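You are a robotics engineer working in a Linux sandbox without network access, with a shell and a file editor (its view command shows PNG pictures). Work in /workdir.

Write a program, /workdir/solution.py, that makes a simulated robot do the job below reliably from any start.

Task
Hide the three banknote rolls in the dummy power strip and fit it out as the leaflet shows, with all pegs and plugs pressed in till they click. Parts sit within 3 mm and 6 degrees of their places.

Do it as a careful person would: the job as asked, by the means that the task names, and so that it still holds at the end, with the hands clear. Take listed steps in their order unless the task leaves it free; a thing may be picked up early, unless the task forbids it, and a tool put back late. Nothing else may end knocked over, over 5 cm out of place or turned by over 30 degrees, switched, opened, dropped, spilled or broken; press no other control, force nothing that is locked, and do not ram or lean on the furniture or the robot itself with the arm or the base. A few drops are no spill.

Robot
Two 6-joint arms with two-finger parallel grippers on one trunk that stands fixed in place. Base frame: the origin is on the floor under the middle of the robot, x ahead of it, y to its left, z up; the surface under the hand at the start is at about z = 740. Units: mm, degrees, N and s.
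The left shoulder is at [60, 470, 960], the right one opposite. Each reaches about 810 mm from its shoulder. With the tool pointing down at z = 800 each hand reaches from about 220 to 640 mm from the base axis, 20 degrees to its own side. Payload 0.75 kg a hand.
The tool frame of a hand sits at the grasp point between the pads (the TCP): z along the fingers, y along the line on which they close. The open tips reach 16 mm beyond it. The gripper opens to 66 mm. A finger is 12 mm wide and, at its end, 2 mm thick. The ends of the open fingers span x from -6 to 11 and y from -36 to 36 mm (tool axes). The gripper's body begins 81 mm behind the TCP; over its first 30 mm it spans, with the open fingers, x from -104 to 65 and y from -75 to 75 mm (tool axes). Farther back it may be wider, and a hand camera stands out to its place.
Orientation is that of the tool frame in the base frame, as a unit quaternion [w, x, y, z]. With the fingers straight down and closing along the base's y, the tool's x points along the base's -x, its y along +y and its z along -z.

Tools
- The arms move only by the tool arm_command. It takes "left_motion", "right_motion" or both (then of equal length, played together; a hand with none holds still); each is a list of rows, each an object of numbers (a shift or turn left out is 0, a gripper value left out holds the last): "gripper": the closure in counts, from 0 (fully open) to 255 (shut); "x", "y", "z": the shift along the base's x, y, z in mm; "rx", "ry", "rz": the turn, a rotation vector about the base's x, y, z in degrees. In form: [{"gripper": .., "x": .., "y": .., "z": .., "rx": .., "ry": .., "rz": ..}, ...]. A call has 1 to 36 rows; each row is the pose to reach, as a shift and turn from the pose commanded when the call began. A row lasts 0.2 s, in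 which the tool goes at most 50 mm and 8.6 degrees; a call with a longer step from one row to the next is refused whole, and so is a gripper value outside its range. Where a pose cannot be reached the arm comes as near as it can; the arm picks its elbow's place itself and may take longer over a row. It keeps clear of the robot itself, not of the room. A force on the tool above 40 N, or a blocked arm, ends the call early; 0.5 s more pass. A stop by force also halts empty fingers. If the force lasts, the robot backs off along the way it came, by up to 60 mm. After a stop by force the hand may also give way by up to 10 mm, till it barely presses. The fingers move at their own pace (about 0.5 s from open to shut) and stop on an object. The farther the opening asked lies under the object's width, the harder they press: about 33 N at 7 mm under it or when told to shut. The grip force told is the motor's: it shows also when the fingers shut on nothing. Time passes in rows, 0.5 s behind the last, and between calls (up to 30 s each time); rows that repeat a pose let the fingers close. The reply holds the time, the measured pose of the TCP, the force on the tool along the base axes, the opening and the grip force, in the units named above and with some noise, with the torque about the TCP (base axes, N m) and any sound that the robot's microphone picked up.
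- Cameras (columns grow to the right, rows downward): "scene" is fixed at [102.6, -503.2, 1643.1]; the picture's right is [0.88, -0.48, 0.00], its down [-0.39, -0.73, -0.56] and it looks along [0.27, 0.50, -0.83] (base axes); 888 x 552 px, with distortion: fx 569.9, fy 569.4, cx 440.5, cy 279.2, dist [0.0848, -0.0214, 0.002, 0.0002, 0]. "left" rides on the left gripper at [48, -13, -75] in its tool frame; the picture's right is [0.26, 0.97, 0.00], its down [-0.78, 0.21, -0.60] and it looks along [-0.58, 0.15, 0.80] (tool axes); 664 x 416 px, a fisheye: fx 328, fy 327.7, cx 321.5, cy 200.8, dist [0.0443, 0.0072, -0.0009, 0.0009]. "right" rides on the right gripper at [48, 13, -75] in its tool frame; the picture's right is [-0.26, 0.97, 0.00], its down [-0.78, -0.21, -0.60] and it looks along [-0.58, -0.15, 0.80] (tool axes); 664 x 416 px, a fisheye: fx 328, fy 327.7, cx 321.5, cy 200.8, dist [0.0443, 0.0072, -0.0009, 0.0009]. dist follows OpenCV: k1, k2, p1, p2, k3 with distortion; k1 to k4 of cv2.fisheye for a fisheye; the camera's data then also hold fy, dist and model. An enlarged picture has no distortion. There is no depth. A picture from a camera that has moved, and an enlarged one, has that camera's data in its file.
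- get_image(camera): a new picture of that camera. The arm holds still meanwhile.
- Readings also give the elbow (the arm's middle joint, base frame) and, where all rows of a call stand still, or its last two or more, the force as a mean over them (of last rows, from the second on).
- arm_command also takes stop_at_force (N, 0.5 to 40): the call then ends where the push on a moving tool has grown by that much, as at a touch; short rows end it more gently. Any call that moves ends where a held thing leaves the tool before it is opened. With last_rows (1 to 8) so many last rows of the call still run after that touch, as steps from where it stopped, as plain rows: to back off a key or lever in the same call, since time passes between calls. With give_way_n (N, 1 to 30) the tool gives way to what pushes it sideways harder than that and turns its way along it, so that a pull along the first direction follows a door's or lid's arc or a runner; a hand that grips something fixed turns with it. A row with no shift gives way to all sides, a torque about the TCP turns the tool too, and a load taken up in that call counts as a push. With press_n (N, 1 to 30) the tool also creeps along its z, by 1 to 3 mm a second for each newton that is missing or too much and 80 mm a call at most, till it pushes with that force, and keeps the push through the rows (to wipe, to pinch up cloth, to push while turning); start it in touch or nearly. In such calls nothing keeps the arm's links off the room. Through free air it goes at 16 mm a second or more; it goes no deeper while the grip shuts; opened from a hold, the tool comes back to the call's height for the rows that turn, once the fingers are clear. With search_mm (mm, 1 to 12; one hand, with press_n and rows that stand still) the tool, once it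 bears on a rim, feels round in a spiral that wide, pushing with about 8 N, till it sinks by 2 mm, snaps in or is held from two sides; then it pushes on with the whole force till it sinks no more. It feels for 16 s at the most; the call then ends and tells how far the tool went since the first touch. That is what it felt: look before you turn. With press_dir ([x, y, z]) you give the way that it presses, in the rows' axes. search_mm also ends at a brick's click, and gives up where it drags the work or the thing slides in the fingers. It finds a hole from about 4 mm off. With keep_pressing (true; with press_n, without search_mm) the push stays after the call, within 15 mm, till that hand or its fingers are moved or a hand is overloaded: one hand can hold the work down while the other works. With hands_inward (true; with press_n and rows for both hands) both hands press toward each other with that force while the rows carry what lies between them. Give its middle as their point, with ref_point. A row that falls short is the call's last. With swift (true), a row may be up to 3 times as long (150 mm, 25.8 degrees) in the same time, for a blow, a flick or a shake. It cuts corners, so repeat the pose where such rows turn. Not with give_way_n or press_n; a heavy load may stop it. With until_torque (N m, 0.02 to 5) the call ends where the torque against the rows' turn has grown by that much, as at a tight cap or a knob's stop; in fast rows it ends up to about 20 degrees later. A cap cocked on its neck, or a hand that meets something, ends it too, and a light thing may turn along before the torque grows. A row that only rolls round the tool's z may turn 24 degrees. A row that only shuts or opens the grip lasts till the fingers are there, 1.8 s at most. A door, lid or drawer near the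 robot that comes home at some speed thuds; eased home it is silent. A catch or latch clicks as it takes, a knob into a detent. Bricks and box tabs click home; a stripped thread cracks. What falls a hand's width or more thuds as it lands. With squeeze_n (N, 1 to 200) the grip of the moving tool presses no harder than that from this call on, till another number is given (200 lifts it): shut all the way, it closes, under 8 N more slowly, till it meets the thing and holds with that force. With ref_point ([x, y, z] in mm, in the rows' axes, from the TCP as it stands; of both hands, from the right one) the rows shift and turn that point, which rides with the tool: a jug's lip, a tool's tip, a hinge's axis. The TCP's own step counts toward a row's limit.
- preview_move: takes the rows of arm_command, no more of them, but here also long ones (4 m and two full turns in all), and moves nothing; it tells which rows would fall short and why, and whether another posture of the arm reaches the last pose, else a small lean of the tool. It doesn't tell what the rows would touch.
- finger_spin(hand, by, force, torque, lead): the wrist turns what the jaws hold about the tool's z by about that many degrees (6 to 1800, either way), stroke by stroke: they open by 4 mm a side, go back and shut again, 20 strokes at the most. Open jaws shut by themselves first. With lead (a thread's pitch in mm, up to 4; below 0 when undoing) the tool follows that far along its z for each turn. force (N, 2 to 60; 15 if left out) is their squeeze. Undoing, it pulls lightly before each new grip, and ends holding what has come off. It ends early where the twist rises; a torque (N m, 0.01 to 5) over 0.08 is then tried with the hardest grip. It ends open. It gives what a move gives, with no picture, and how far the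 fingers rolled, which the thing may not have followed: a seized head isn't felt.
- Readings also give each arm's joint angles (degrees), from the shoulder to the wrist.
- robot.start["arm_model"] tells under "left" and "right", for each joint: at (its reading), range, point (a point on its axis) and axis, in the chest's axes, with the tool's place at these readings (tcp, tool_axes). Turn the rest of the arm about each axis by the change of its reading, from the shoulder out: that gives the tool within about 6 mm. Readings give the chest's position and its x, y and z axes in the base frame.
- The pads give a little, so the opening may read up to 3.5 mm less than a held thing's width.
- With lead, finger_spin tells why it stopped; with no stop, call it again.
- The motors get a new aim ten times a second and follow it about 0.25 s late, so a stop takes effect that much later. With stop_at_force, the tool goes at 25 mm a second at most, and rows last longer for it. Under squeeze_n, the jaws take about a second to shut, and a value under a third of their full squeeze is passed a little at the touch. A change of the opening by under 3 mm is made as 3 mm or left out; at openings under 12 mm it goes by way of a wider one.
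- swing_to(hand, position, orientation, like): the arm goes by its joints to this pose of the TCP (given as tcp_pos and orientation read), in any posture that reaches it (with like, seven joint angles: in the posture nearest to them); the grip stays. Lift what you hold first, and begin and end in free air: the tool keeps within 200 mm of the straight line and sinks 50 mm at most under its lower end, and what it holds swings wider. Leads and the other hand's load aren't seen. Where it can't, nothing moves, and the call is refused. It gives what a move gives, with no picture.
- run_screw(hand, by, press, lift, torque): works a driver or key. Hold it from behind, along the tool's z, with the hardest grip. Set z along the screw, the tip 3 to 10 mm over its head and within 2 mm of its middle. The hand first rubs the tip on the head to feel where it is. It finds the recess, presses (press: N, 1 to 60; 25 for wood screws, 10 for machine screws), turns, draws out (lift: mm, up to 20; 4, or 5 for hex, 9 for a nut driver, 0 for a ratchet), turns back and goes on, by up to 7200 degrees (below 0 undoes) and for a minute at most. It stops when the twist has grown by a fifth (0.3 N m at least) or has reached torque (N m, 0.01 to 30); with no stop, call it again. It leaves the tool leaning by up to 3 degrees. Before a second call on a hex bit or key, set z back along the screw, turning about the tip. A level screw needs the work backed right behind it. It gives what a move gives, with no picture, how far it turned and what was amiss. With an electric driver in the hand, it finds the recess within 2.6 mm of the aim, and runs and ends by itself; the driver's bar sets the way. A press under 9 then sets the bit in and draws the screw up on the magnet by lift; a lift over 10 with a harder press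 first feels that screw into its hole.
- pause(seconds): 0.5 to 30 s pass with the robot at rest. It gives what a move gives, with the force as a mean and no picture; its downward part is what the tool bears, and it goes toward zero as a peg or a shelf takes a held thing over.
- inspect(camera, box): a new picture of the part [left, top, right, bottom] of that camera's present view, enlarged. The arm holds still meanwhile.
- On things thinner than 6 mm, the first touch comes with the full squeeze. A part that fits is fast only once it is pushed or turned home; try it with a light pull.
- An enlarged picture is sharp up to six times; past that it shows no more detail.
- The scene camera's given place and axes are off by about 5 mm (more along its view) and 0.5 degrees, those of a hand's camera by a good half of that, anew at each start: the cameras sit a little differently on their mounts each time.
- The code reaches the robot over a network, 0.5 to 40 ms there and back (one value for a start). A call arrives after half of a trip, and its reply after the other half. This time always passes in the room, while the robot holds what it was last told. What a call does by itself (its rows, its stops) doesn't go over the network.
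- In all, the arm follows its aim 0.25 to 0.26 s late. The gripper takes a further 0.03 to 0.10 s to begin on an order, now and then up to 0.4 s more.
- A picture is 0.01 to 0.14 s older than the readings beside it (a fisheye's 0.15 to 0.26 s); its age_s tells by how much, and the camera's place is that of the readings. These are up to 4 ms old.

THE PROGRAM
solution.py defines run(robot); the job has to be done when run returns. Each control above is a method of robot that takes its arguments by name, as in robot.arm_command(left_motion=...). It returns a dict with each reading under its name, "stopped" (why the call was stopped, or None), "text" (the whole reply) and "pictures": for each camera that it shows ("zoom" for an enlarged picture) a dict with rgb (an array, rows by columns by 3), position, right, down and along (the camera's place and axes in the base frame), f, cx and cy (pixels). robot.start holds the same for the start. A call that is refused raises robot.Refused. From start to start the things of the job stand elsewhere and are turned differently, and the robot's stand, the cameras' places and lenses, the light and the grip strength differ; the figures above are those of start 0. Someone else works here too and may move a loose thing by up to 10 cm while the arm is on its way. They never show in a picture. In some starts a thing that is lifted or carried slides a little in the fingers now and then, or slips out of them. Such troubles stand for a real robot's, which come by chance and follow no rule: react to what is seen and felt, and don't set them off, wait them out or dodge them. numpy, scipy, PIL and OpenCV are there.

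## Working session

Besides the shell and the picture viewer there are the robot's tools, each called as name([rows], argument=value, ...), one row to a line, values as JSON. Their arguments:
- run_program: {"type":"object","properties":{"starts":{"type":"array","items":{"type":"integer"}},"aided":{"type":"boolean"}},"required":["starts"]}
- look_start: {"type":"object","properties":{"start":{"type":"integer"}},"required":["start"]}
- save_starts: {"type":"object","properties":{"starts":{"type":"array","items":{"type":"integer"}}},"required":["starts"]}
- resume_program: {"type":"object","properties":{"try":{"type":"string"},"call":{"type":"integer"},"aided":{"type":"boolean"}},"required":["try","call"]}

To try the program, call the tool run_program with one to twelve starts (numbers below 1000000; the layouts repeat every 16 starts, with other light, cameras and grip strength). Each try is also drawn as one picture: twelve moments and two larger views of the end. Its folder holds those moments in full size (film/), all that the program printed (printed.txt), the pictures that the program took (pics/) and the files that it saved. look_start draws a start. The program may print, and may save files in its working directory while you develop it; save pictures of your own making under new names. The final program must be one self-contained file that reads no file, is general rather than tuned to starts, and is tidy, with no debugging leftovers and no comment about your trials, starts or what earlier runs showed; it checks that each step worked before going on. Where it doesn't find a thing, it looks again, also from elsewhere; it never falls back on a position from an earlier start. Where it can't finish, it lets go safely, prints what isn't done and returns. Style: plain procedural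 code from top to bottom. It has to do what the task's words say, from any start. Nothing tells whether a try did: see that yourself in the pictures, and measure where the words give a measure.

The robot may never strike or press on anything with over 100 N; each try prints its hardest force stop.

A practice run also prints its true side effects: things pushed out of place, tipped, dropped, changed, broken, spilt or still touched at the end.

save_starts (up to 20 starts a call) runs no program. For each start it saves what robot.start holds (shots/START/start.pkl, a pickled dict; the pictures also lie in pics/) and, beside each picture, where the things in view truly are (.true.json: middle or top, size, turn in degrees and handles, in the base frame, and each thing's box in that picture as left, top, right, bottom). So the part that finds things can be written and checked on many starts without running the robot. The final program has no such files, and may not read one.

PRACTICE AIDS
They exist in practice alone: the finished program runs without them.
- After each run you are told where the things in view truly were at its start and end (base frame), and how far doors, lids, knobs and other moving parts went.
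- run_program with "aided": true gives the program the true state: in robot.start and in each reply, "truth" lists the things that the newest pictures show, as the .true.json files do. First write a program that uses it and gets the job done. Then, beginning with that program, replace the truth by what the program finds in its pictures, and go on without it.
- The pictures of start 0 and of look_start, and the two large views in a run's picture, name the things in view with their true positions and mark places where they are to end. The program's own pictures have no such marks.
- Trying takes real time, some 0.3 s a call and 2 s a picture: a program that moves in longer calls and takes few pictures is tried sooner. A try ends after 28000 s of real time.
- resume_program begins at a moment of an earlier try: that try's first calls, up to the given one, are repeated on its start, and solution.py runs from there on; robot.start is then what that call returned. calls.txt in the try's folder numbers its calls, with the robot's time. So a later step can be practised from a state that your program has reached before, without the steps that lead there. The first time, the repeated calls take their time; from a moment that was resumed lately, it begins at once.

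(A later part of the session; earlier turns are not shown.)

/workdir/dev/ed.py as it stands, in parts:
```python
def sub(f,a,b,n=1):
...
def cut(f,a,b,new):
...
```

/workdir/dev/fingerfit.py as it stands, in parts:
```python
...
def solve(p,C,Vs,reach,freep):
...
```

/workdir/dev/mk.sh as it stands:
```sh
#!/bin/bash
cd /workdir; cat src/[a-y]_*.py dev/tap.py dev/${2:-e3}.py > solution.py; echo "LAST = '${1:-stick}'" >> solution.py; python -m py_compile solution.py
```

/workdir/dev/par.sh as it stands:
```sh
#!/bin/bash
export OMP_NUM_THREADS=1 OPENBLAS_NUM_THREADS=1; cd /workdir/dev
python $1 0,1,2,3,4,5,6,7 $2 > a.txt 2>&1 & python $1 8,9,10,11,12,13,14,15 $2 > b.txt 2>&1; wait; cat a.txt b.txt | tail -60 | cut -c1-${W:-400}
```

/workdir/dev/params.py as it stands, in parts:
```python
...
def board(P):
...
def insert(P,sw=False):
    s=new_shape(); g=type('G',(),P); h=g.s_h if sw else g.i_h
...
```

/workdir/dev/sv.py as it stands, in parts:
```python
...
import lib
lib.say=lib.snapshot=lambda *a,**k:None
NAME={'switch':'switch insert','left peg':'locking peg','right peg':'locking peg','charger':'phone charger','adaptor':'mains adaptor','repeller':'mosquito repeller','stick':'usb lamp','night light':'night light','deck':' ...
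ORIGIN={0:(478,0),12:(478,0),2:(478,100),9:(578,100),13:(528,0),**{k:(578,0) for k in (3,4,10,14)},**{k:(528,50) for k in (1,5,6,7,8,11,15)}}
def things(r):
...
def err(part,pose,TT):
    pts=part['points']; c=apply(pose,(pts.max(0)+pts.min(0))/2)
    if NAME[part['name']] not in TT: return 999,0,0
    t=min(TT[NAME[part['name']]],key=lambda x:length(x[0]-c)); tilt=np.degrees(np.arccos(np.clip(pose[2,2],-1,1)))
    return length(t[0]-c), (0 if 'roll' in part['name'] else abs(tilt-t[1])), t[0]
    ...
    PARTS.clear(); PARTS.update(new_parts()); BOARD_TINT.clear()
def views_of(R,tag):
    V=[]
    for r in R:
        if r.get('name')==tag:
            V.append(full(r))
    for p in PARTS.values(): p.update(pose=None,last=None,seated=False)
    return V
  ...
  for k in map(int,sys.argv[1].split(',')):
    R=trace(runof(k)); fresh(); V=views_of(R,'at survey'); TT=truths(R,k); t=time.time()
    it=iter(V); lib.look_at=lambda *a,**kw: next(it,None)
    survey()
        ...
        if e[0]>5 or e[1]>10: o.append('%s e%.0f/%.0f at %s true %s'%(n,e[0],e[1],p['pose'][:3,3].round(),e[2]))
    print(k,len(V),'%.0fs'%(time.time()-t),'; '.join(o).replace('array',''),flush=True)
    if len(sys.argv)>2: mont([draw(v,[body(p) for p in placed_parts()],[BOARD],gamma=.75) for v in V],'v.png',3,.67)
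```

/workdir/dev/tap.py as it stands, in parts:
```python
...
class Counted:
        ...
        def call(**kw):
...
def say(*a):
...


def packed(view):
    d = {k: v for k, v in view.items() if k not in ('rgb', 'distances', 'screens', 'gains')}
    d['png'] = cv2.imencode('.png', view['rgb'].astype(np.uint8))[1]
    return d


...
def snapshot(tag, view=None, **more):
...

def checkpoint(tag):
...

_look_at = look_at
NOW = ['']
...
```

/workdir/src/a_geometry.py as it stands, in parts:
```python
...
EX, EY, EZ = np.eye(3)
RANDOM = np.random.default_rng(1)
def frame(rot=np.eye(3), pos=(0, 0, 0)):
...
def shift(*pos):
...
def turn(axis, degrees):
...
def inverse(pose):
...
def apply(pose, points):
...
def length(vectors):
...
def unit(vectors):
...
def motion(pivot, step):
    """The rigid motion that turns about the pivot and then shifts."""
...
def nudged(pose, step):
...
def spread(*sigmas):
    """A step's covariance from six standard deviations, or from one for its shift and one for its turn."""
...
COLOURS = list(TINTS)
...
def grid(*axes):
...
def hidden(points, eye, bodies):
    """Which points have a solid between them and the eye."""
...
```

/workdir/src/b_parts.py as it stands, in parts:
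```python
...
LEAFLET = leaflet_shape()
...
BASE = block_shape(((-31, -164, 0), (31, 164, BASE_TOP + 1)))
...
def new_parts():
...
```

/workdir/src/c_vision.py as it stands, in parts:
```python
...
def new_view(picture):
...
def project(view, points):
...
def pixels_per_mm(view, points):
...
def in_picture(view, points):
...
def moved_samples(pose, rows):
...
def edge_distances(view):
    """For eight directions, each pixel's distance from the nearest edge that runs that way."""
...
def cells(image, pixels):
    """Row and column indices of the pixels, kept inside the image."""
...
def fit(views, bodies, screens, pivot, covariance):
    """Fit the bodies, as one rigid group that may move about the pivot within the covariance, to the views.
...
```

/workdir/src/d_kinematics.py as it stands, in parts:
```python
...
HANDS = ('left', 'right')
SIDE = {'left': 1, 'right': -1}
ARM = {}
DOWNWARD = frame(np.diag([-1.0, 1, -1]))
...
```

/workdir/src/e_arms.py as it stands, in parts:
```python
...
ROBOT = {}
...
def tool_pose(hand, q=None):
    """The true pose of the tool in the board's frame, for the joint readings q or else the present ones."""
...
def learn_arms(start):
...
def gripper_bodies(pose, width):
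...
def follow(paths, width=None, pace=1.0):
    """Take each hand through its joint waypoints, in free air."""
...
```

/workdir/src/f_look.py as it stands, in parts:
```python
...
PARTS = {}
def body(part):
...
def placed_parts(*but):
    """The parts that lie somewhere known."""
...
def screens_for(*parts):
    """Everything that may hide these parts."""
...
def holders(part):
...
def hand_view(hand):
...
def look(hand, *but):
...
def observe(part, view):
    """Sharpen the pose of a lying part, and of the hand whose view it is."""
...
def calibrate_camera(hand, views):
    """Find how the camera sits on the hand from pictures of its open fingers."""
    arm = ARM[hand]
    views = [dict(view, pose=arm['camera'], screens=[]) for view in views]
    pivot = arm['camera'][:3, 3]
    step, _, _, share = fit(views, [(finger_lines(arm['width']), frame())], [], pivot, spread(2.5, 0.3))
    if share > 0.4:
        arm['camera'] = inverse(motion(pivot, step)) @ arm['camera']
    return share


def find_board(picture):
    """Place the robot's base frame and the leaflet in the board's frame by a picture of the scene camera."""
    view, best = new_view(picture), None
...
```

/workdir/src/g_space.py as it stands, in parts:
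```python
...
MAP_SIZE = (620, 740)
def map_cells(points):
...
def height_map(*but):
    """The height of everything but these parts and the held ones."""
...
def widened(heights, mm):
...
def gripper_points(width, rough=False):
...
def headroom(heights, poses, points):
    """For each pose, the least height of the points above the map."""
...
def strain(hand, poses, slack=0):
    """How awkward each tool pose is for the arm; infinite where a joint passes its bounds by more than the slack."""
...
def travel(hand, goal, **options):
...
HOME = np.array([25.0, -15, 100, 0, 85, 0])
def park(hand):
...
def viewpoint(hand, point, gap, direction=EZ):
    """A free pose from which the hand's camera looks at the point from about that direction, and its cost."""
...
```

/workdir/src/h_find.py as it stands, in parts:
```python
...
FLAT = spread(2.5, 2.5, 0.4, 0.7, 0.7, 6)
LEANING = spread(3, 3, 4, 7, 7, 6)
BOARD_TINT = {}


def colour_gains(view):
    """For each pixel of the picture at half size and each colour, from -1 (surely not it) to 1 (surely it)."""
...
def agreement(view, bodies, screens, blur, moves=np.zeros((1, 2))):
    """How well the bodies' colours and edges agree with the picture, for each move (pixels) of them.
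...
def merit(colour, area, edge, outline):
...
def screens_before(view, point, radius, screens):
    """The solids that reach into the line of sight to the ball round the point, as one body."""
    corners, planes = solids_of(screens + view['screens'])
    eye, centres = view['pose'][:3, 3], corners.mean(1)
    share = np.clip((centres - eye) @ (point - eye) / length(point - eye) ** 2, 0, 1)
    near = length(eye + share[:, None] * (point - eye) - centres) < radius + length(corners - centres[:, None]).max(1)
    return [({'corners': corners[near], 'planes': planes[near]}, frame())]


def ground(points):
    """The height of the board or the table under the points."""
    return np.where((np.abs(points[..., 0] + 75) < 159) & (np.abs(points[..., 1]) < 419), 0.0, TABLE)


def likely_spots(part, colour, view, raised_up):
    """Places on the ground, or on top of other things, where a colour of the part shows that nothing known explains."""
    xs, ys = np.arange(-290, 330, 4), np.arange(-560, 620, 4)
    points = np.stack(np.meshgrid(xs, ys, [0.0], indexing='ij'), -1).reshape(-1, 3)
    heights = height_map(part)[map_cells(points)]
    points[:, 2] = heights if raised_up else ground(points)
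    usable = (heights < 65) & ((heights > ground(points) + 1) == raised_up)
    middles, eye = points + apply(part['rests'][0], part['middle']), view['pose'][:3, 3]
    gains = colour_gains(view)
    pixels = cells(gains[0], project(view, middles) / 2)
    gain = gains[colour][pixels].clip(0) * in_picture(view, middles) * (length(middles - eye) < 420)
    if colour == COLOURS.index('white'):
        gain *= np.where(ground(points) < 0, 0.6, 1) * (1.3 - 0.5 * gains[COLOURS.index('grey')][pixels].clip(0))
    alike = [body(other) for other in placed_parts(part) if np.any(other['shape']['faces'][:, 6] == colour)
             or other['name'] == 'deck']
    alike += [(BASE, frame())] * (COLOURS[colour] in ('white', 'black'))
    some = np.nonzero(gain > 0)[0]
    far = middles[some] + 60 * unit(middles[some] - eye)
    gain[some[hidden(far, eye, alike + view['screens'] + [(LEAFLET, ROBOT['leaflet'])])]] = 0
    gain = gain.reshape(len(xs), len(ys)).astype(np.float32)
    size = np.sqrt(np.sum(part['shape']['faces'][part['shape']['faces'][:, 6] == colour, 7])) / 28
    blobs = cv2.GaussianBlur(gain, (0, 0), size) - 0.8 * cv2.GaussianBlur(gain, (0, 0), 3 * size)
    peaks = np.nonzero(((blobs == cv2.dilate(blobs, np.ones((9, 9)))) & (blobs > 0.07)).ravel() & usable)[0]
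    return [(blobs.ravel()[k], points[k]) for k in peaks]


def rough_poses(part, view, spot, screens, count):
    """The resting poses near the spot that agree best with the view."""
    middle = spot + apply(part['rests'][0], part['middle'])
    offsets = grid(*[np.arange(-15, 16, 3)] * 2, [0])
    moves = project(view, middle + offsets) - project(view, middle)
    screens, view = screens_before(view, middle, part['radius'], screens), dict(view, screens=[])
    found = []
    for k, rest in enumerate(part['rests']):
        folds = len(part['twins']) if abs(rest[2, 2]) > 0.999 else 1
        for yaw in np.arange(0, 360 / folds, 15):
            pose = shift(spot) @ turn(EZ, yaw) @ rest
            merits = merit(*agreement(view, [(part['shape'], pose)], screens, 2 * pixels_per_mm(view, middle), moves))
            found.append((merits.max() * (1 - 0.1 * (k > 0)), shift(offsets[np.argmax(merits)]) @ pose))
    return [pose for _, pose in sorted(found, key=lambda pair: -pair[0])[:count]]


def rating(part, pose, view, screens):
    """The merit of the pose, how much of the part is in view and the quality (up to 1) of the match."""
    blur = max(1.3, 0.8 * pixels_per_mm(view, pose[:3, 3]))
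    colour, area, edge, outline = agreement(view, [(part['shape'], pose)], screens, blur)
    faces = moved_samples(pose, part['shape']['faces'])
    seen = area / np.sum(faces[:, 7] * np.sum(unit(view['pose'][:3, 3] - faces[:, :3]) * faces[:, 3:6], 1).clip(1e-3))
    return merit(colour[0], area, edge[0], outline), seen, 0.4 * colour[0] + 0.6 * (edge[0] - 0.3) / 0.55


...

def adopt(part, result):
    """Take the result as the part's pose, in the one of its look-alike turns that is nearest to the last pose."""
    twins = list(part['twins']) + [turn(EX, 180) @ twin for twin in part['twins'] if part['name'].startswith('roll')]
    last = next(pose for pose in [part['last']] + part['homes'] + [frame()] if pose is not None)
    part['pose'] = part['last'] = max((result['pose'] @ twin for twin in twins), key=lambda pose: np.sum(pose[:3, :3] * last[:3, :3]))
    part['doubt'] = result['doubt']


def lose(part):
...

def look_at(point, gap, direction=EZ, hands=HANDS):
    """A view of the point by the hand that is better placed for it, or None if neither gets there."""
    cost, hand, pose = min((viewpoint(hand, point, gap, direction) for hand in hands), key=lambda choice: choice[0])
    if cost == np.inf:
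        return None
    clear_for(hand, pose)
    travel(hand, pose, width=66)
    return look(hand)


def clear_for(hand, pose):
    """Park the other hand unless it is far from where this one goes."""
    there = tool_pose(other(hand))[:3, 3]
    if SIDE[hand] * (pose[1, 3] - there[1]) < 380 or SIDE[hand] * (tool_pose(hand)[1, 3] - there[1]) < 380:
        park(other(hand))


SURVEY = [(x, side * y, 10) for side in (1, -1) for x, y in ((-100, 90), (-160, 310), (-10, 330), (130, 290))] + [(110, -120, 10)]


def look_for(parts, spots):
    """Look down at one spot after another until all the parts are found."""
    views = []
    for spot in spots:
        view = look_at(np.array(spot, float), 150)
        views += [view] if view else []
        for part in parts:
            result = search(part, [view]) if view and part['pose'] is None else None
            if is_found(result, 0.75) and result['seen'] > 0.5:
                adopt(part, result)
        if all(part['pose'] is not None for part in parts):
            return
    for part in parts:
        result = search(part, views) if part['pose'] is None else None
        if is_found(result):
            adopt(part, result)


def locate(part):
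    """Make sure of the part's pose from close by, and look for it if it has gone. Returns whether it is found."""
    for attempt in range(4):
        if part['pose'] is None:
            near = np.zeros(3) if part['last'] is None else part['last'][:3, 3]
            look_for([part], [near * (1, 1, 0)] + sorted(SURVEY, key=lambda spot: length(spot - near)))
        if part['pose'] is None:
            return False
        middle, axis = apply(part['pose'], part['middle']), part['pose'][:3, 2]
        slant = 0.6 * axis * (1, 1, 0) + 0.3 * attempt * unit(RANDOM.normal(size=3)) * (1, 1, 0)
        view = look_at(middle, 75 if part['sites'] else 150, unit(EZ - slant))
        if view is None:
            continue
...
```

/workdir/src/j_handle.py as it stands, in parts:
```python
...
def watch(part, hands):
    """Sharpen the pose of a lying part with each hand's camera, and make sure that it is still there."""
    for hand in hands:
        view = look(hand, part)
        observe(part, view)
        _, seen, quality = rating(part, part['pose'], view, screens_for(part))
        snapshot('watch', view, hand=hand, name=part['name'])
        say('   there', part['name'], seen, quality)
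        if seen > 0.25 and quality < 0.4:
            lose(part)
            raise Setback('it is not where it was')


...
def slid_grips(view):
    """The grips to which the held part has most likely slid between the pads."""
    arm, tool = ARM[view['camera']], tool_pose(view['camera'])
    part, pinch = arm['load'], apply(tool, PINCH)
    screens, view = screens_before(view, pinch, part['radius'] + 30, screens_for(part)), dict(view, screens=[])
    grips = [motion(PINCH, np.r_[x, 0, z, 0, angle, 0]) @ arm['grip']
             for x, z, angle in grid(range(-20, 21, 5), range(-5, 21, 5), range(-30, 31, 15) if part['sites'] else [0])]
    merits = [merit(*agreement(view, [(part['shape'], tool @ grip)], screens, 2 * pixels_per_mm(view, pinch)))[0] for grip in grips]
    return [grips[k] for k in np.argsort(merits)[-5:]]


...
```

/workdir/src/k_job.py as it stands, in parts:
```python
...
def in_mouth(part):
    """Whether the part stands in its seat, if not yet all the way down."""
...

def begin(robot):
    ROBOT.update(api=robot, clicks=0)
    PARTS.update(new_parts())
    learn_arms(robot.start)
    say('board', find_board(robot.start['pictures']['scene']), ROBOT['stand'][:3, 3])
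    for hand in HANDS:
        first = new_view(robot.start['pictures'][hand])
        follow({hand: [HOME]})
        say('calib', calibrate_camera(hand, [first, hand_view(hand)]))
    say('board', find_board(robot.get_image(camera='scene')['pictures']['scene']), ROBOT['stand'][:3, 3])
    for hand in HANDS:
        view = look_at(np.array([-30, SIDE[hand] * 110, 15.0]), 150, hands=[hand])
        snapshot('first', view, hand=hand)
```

View /workdir/dev/v.png

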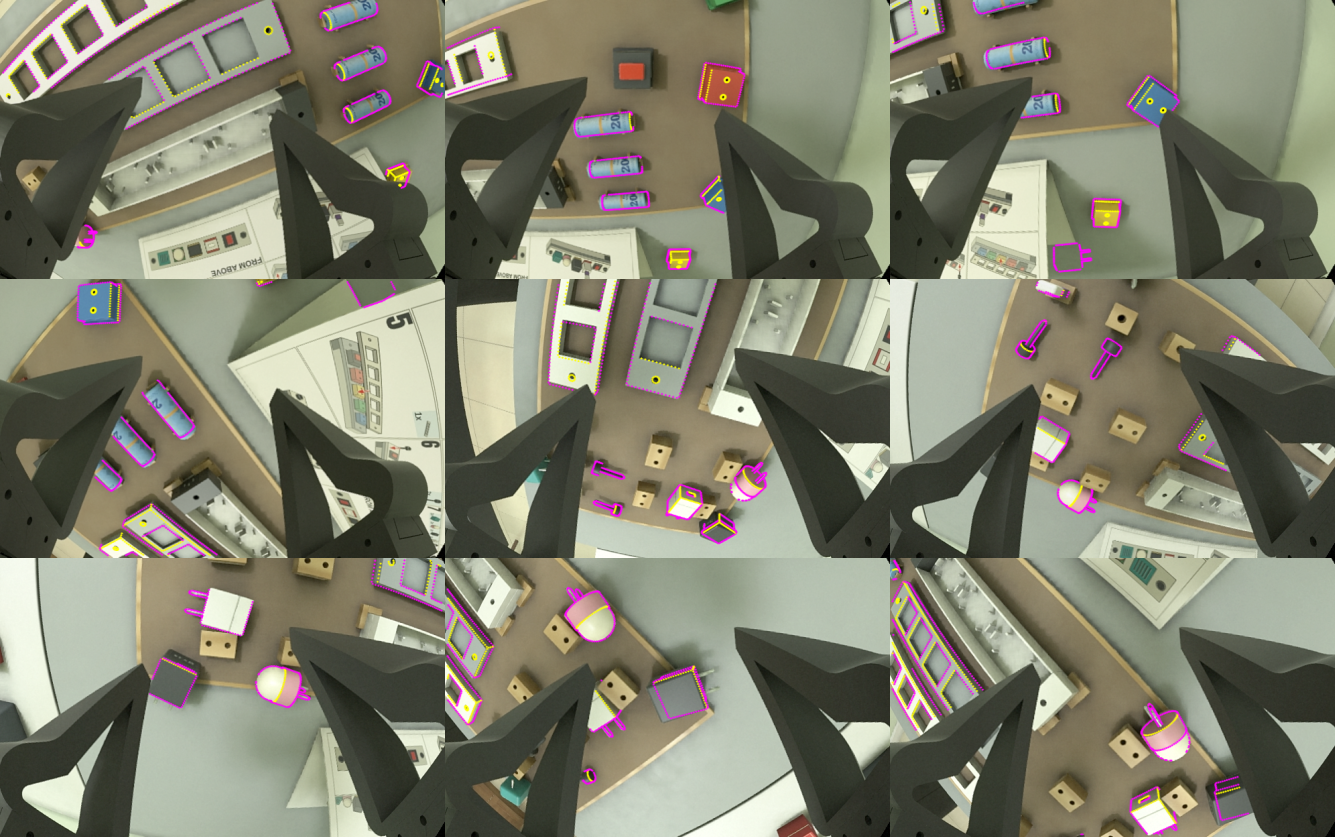

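```bash
cd /workdir; cat > /tmp/ed1.py <<'EOF'
import sys; sys.path.insert(0,'/workdir/dev')
from ed import *
H='src/h_find.py'; J='src/j_handle.py'; F='src/f_look.py'; G='src/g_space.py'
cut(H,"def likely_spots","def rough_poses",'''def shows(view, points):
    """Which points are in the picture, near enough and not behind the robot or the leaflet."""
    eye = view['pose'][:3, 3]
    shown = in_picture(view, points) & (length(points - eye) < 420)
    shown[shown] = ~hidden(points[shown], eye, view['screens'] + [(LEAFLET, ROBOT['leaflet'])])
    return shown


def views_of(part, point, views):
    """The few views that show the place best."""
    around = point + 0.7 * part['radius'] * grid((-1, 0, 1), (-1, 0, 1), [0])
    worths = np.array([shows(view, around).mean() ** 2 * pixels_per_mm(view, point) for view in views])
    return [views[k] for k in np.argsort(-worths)[:3] if worths[k] > 0.25 * worths.max()]


def likely_spots(part, colour, views, raised_up):
    """Places on the ground, or on top of other things, where a colour of the part shows that nothing known explains."""
    heights, floor = height_map(part)[map_cells(TABLE_TOP)], ground(TABLE_TOP)
    spots = TABLE_TOP + np.outer(heights if raised_up else floor, EZ)
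    middles = spots + apply(part['rests'][0], part['middle'])
    alike = [body(other) for other in placed_parts(part) if colour in other['shape']['faces'][:, 6] or other['name'] == 'deck']
    alike += [(BASE, frame())] * (COLOURS[colour] in ('white', 'black'))
    total, count = np.zeros((2, len(spots)), np.float32)
    for view in views:
        gains, eye = colour_gains(view), view['pose'][:3, 3]
        shown = np.nonzero(view['shown'])[0]
        pixels = cells(gains[0], project(view, middles[shown]) / 2)
        gain = gains[colour][pixels].clip(0)
        if COLOURS[colour] == 'white':
            gain *= np.where(floor[shown] < 0, 0.6, 1) * (1.3 - 0.5 * gains[COLOURS.index('grey')][pixels].clip(0))
        some = middles[shown[gain > 0]]
        gain[gain > 0] *= ~hidden(some + 60 * unit(some - eye), eye, alike + view['screens'] + [(LEAFLET, ROBOT['leaflet'])])
        total[shown] += gain
        count[shown] += 1
    gain = (total / (count + 0.3)).reshape(len(set(TABLE_TOP[:, 0])), -1)
    size = np.sqrt(np.sum(part['shape']['faces'][part['shape']['faces'][:, 6] == colour, 7])) / 28
    blobs = cv2.GaussianBlur(gain, (0, 0), size) - 0.8 * cv2.GaussianBlur(gain, (0, 0), 3 * size)
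    peaks = ((blobs == cv2.dilate(blobs, np.ones((9, 9)))) & (blobs > 0.05)).ravel()
    peaks &= (heights < 65) & ((heights > floor + 1) == raised_up) & (spots[:, 0] > ROBOT['stand'][0, 3] + 200)
    return list(zip(blobs.ravel()[peaks], spots[peaks]))


''')
cut(H,"def rating","def adopt",'''def rating(part, pose, views, screens):
    """The merit of the pose, how much of the part is in view and the quality (up to 1) of the match."""
    faces, moves = moved_samples(pose, part['shape']['faces']), grid(*[(0, -1.2, 1.2) if len(views) > 1 else (0,)] * 2)
    sums, seen = np.zeros(4), 0
    for view in views:
        blur, eye = max(1.3, 0.8 * pixels_per_mm(view, pose[:3, 3])), view['pose'][:3, 3]
        colour, area, edge, outline = agreement(view, [(part['shape'], pose)], screens, blur, moves)
        sums += colour.max() * area, area, edge.max() * outline, outline
        sight = unit(eye - faces[:, :3])
        outer = ~hidden(faces[:, :3] + 1.5 * sight, eye, [(part['shape'], pose)])
        seen = max(seen, area / np.sum(faces[:, 7] * np.sum(sight * faces[:, 3:6], 1).clip(1e-3) * outer))
    colour, edge = sums[0] / sums[1], sums[2] / sums[3]
    return merit(colour, sums[1], edge, sums[3]), seen, 0.4 * colour + 0.6 * (edge - 0.3) / 0.55


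def best_of(part, views, guesses, screens, doubts=(FLAT, LEANING)):
    """Fit each guess and keep the best, as a dict of its pose, doubt and rating."""
    results = []
    for doubt in doubts[:2 if part['sites'] else 1]:
        for guess in guesses:
            covariance = doubt + views[0]['doubt'] / len(views)
            step = fit(views, [(part['shape'], guess)], screens, guess[:3, 3], covariance)[0]
            worth, seen, quality = rating(part, nudged(guess, step), views, screens)
            results.append({'merit': worth - 0.06 * abs(worth) * (doubt is LEANING), 'seen': seen, 'quality': quality,
                            'pose': nudged(guess, doubt @ np.linalg.solve(covariance, step)), 'guess': guess, 'doubt': doubt})
        results.sort(key=lambda result: -result['merit'])
        guesses = [result['guess'] for result in results[:3]]
    return results[0]


def certainty(result):
    return result['quality'] * min(1, result['seen'] / 0.5) if result else 0


def is_vacant(part, pose):
    """Whether no other part is known to lie there."""
    middle = apply(pose, part['middle'])
    return all(length(apply(other['pose'], other['middle']) - middle) > min(part['radius'], other['radius'], 25) * 0.85
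               for other in placed_parts(part) if other['sites'] and part['sites'])


def search(part, views):
    """Look for the part in the views. Returns the best result, which may be a poor one, or None."""
    screens, results = screens_for(part), []
    homes = [pose for pose in [part['last']] + part['homes'] if pose is not None and is_vacant(part, pose)]
    for pose in homes:
        some = views_of(part, apply(pose, part['middle']), views)
        if some and (pose is part['last'] or rating(part, pose, some, screens)[2] > 0.1):
            results.append(best_of(part, some, [pose], screens))
    some = [] if part['sites'] else views_of(part, homes[0][:3, 3], views)
    if some and not any(certainty(result) > 0.7 for result in results):
        guesses = [shift(offset + part['homes'][0][:3, 3] * EZ) @ level(homes[0])
                   for offset in grid(range(-75, 76, 25), range(-100, 101, 25), [0])]
        rough = best_of(part, some[:1], guesses, screens, [spread(10, 10, 0.5, 0.3, 0.3, 3)])
        results.append(best_of(part, some, [rough['pose']], screens))
    for raised_up in (False, True) if part['sites'] else ():
        spots = [pair for colour in part['colours'] for pair in likely_spots(part, colour, views, raised_up)]
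        for _, spot in sorted(spots, key=lambda pair: -pair[0])[:4]:
            some = views_of(part, spot + 10 * EZ, views)
            if some and not any(certainty(result) > 0.85 - 0.2 * raised_up for result in results):
                results.append(best_of(part, some, rough_poses(part, some[0], spot, screens, 6), screens))
    heights, middles = height_map(part), [apply(result['pose'], part['middle']) for result in results]
    return max((result for result, middle in zip(results, middles)
                if not part['sites'] or heights[map_cells(middle)] < middle[2] and is_vacant(part, result['pose'])),
               key=certainty, default=None)


''')
cut(H,"def look_at",None,'''def clear_for(hand, pose):
    """Park the other hand unless it is far from where this one goes."""
    there = tool_pose(other(hand))[:3, 3]
    if SIDE[hand] * (pose[1, 3] - there[1]) < 380 or SIDE[hand] * (tool_pose(hand)[1, 3] - there[1]) < 380:
        park(other(hand))


def look_from(hand, pose):
    clear_for(hand, pose)
    travel(hand, pose, width=66)
    view = look(hand)
    view['shown'] = shows(view, TABLE_TOP + 10 * EZ)
    return view


def look_round(wanted, views):
    """Add the view that shows the most of the wanted places which the views have not shown well yet."""
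    rows = len(set(TABLE_TOP[:, 0]))
    for view in views:
        wanted = wanted * (1 - 0.65 * cv2.erode(view['shown'].reshape(rows, -1).astype(np.uint8), np.ones((9, 9))).ravel())
    worth = np.zeros(MAP_SIZE, np.float32)
    worth[map_cells(TABLE_TOP)] = wanted * (height_map()[map_cells(TABLE_TOP)] < 65)
    worth = cv2.blur(worth, (6, 6))
    turns = np.array([turn(EZ, yaw) @ turn(EY, tilt) @ DOWNWARD for yaw in range(0, 360, 45) for tilt in (-30, -10, 10)])
    poses = np.concatenate([shift(place) @ turns for place in grid(range(-240, 161, 80), range(-440, 441, 80), [190])])
    poses = poses[headroom(widened(height_map(), 14), poses, gripper_points(66, True)) > 30]
    gains = []
    for hand in HANDS:
        cameras = poses @ ARM[hand]['camera']
        rays = ARM[hand]['rays'] @ np.swapaxes(cameras[:, :3, :3], 1, 2)
        ranges = cameras[:, 2:3, 3] / np.maximum(-rays[..., 2], 0.1)
        hits = cameras[:, None, :3, 3] + rays * ranges[..., None]
        gains.append(np.sum(worth[map_cells(hits)] * ranges * (ranges < 400), 1) / (1 + strain(hand, poses) / 2))
    k, best = np.unravel_index(np.argmax(gains), np.shape(gains))
    views.append(look_from(HANDS[k], poses[best]))


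def assign(parts, views, least):
    """Adopt the poses found for the parts, the surest first, so that no part is taken for another."""
    results = {part['name']: search(part, views) for part in parts if part['pose'] is None}
    while any(certainty(result) > least for result in results.values()):
        part = PARTS[max(results, key=lambda name: certainty(results[name]))]
        say('   found', part['name'], results[part['name']]['quality'], results[part['name']]['seen'], results[part['name']]['pose'][:3, 3])
        adopt(part, results.pop(part['name']))
        for name, result in results.items():
            if result and not is_vacant(PARTS[name], result['pose']):
                results[name] = search(PARTS[name], views)


def look_for(parts, views, rounds):
    """Look round, with so many views in each round, until all the parts are found; first where they were last."""
    wanted = np.where((np.abs(TABLE_TOP[:, 0] + 60) < 210) & (np.abs(TABLE_TOP[:, 1]) < 450), 1, 0.25)
    if len(parts) == 1 and parts[0]['last'] is not None:
        wanted = wanted + 12 * np.exp(-(length(TABLE_TOP[:, :2] - parts[0]['last'][:2, 3]) / 110) ** 2)
    for k, count in enumerate(rounds):
        for _ in range(count):
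            look_round(wanted, views)
        assign([part for part in parts if not part['sites']], views, 0.6)
        assign(parts, views, 0.65 if k + 1 < len(rounds) else 0.5)
        if all(part['pose'] is not None for part in parts):
            break


def survey():
    """Find all the parts that are neither seated nor held."""
    loose = [part for part in PARTS.values() if not part['seated'] and not holders(part)]
    for part in loose:
        lose(part)
    look_for(loose, [], (14, 4, 4))


def locate(part):
    """Make sure of the part's pose from close by, and look for it if it has gone. Returns whether it is found."""
    views = []
    for attempt in range(4):
        if part['pose'] is None:
            look_for([part], views, (2, 2, 4, 4, 4))
        if part['pose'] is None:
            return False
        middle, axis = apply(part['pose'], part['middle']), part['pose'][:3, 2]
        slant = 0.6 * axis * (1, 1, 0) + 0.3 * attempt * unit(RANDOM.normal(size=3)) * (1, 1, 0)
        cost, hand, pose = min((viewpoint(hand, middle, 75 if part['sites'] else 150, unit(EZ - slant)) for hand in HANDS),
                               key=lambda choice: choice[0])
        if cost == np.inf:
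            return True
        views.append(look_from(hand, pose))
        result = recognise(part, views[-1])
        say('   close', part['name'], result['quality'], result['seen'])
        if certainty(result) < 0.55:
            lose(part)
            result = search(part, views[-1:])
        if certainty(result) > 0.55:
            adopt(part, result)
            observe(part, views[-1])
            if length(apply(part['pose'], part['middle']) - middle) < 25:
                return True
    return part['pose'] is not None


def recognise(part, view):
    """The best of the part's supposed pose and of the other ways in which it may rest at that place."""
    screens, guesses = screens_for(part), [part['pose']]
    result = best_of(part, [view], guesses, screens)
    if not part['sites'] or in_mouth(part) and certainty(result) > 0.65:
        return result
    middle, lowest = apply(part['pose'], part['middle']), apply(part['pose'], part['points'])[:, 2].min()
    spot = np.r_[middle[:2], ground(middle) if lowest < 4 else lowest]
    return best_of(part, [view], guesses + rough_poses(part, view, spot, screens, 6), screens)
''')
sub(H,"BOARD_TINT = {}\n","BOARD_TINT = {}\nTABLE_TOP = grid(np.arange(-290, 330, 4), np.arange(-560, 620, 4), [0])\n")
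sub(H,"def ground(points):",'''def level(pose):
    """The pose laid flat at the height of the board."""
    return shift(pose[:2, 3], 0) @ turn(EZ, np.degrees(np.arctan2(pose[1, 0], pose[0, 0])))


def ground(points):''')
sub(H,'''shift(offset + part['homes'][0][:3, 3] * EZ) @ level(homes[0])
                   for offset''','''shift(offset) @ level(homes[0]) for offset''')
sub(H,"    found = []\n    for k, rest in enumerate(part['rests']):","    found = []\n    for k, rest in enumerate(part['rests']):")
sub(H,"    screens, view = screens_before(view, middle, part['radius'], screens), dict(view, screens=[])","    screens, view = screens_before(view, middle, part['radius'], screens)")
sub(H,'''    """The solids that reach into the line of sight to the ball round the point, as one body."""''','''    """The solids that reach into the line of sight to the ball round the point, as one body, and the view without its own."""
    colour_gains(view)
    edge_distances(view)''')
sub(H,"    return [({'corners': corners[near], 'planes': planes[near]}, frame())]","    return [({'corners': corners[near], 'planes': planes[near]}, frame())], dict(view, screens=[])")
sub(J,"screens_before(view, pinch, part['radius'] + 30, screens_for(part)), dict(view, screens=[])","screens_before(view, pinch, part['radius'] + 30, screens_for(part))")
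sub(J,"rating(part, part['pose'], view, screens_for(part))","rating(part, part['pose'], [view], screens_for(part))")
sub(J,"rating(part, pose, view, screens)","rating(part, pose, [view], screens)")
sub(F,"        arm['camera'] = inverse(motion(pivot, step)) @ arm['camera']\n    return share","""        arm['camera'] = inverse(motion(pivot, step)) @ arm['camera']
    rays = unit(RANDOM.normal(size=(2500, 3)))
    ends = apply(arm['camera'], 250 * rays[:, None] + 15 * grid((-1, 1), (-1, 1), [0])).reshape(-1, 3)
    clear = in_picture(views[0], ends) & ~hidden(ends, pivot, gripper_bodies(frame(), 66)[1:])
    arm['rays'] = rays[clear.reshape(-1, 4).all(1)]
    return share""")
sub(F,'''"""Find how the camera sits on the hand from pictures of its open fingers."""''','''"""Find how the camera sits on the hand from pictures of its open fingers, and the rays along which it sees past them."""''')
cut('dev/tap.py',"_look_at = look_at",None,'''_look_from = look_from
NOW = ['']


def look_from(hand, pose):
    view = _look_from(hand, pose)
    snapshot('at', view, hand=hand, name='at ' + NOW[0])
    return view
''')
sub('dev/tap.py',"'screens', 'gains')","'screens', 'gains', 'shown')")
EOF
python /tmp/ed1.py; cat > dev/e7.py <<'EOF'


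def run(robot):
    robot = Counted(robot)
    begin(robot)
    NOW[0] = 'survey'
    survey()
    say('missing', [n for n in PARTS if PARTS[n]['pose'] is None], time.process_time())
    snapshot('survey')
    checkpoint('end')
EOF
python - <<'EOF'
import sys; sys.path.insert(0,'/workdir/dev')
from ed import *
cut('src/k_job.py',"def begin",None,'''def begin(robot):
    """Learn the arms and their cameras, and find the board. Returns whether it is found."""
    ROBOT.update(api=robot, clicks=0)
    PARTS.update(new_parts())
    learn_arms(robot.start)
    find_board(robot.start['pictures']['scene'])
    for hand in HANDS:
        first = new_view(robot.start['pictures'][hand])
        follow({hand: [HOME]})
        calibrate_camera(hand, [first, hand_view(hand)])
    if not any(find_board(call('get_image', camera='scene')['pictures']['scene']) for _ in range(3)):
        return False
    for hand in HANDS:
        look_from(*viewpoint(hand, np.array([-30, SIDE[hand] * 110, 15.0]), 150)[1:])
    return True
''')
cut('dev/sv.py',"    it=iter(V)","    o=[]","""    for v in V: v['shown']=shows(v,TABLE_TOP+10*EZ)
    L=list(PARTS.values()); assign([p for p in L if not p['sites']],V,.6); assign(L,V,.5)
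""")
sub('dev/sv.py',"if r.get('name')==tag:","if r.get('name','').startswith(tag):")
sub('dev/sv.py',"V=views_of(R,'at survey')","V=recorded(R,os.environ.get('TAG','at '))")
sub('dev/sv.py',"def views_of(","def recorded(")
sub('dev/sv.py',"    if NAME[part['name']] not in TT: return 999,0,0","    if NAME[part['name']] not in TT: return 0,0,0")
sub('dev/sv.py',"lib.say=lib.snapshot=lambda *a,**k:None","lib.snapshot=lambda *a,**k:None\nLOG=[]\nlib.say=lambda *a:LOG.append(a)")
sub('dev/sv.py',"    print(k,len(V)","    o+=['%s q%.2f s%.1f'%a[1:4] for a in LOG if a[2]<.7]; LOG.clear()\n    print(k,len(V)")
EOF
cd dev; export OMP_NUM_THREADS=1 OPENBLAS_NUM_THREADS=1; python sv.py 5 && ./par.sh sv.py
```

```text
5 22 37s green socket e5/0 at [-224.  388.    0.] true [-219.  388.   12.]
0 22 41s switch MISSING at [([-146.,  285.,   14.])]; yellow socket e5/168 at [ 99. 361.  15.] true [ 99. 360.   9.]
1 22 39s 
2 24 41s switch MISSING at [([-191.,  216.,   14.]), ([-133.,  223.,   14.])]; left peg q0.68 s1.0
3 24 45s yellow socket e6/152 at [ 95. 337.  15.] true [ 96. 339.  10.]; charger q0.69 s1.0; night light q0.66 s1.0
4 23 32s charger MISSING at [([ 114., -333.,    8.])]; right peg q0.67 s1.0
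5 22 37s green socket e5/0 at [-224.  387.    0.] true [-219.  388.   12.]
6 22 37s repeller e8/46 at [-238. -371.   15.] true [-227. -371.   20.]; left peg q0.70 s1.0
7 24 36s repeller MISSING at [([ -47., -387.,   20.]), ([ -74., -373.,   20.])]; adaptor q0.66 s1.0
8 22 39s 
9 24 39s right peg q0.63 s1.0
10 24 37s blue socket q0.67 s1.0
11 24 48s roll 1 e5/0 at [-19. 247.   6.] true [-20. 245.  11.]; switch MISSING at [([-138.,  202.,   14.])]; red socket e5/3 at [-133.  309.   -5.] true [-133.  307.   12.]; roll 2 q0.63 s1.0; frame q0.58 s0.8
12 22 31s switch MISSING at [([-197.,  413.,   14.])]; left peg q0.68 s1.0
13 23 32s yellow socket e6/162 at [ 98. 314.  15.] true [ 99. 312.   9.]
14 24 41s 
15 21 34s green socket e2/174 at [-204.  317.   23.] true [-202.  318.   12.]; right peg q0.69 s1.0; switch q0.63 s0.8
```

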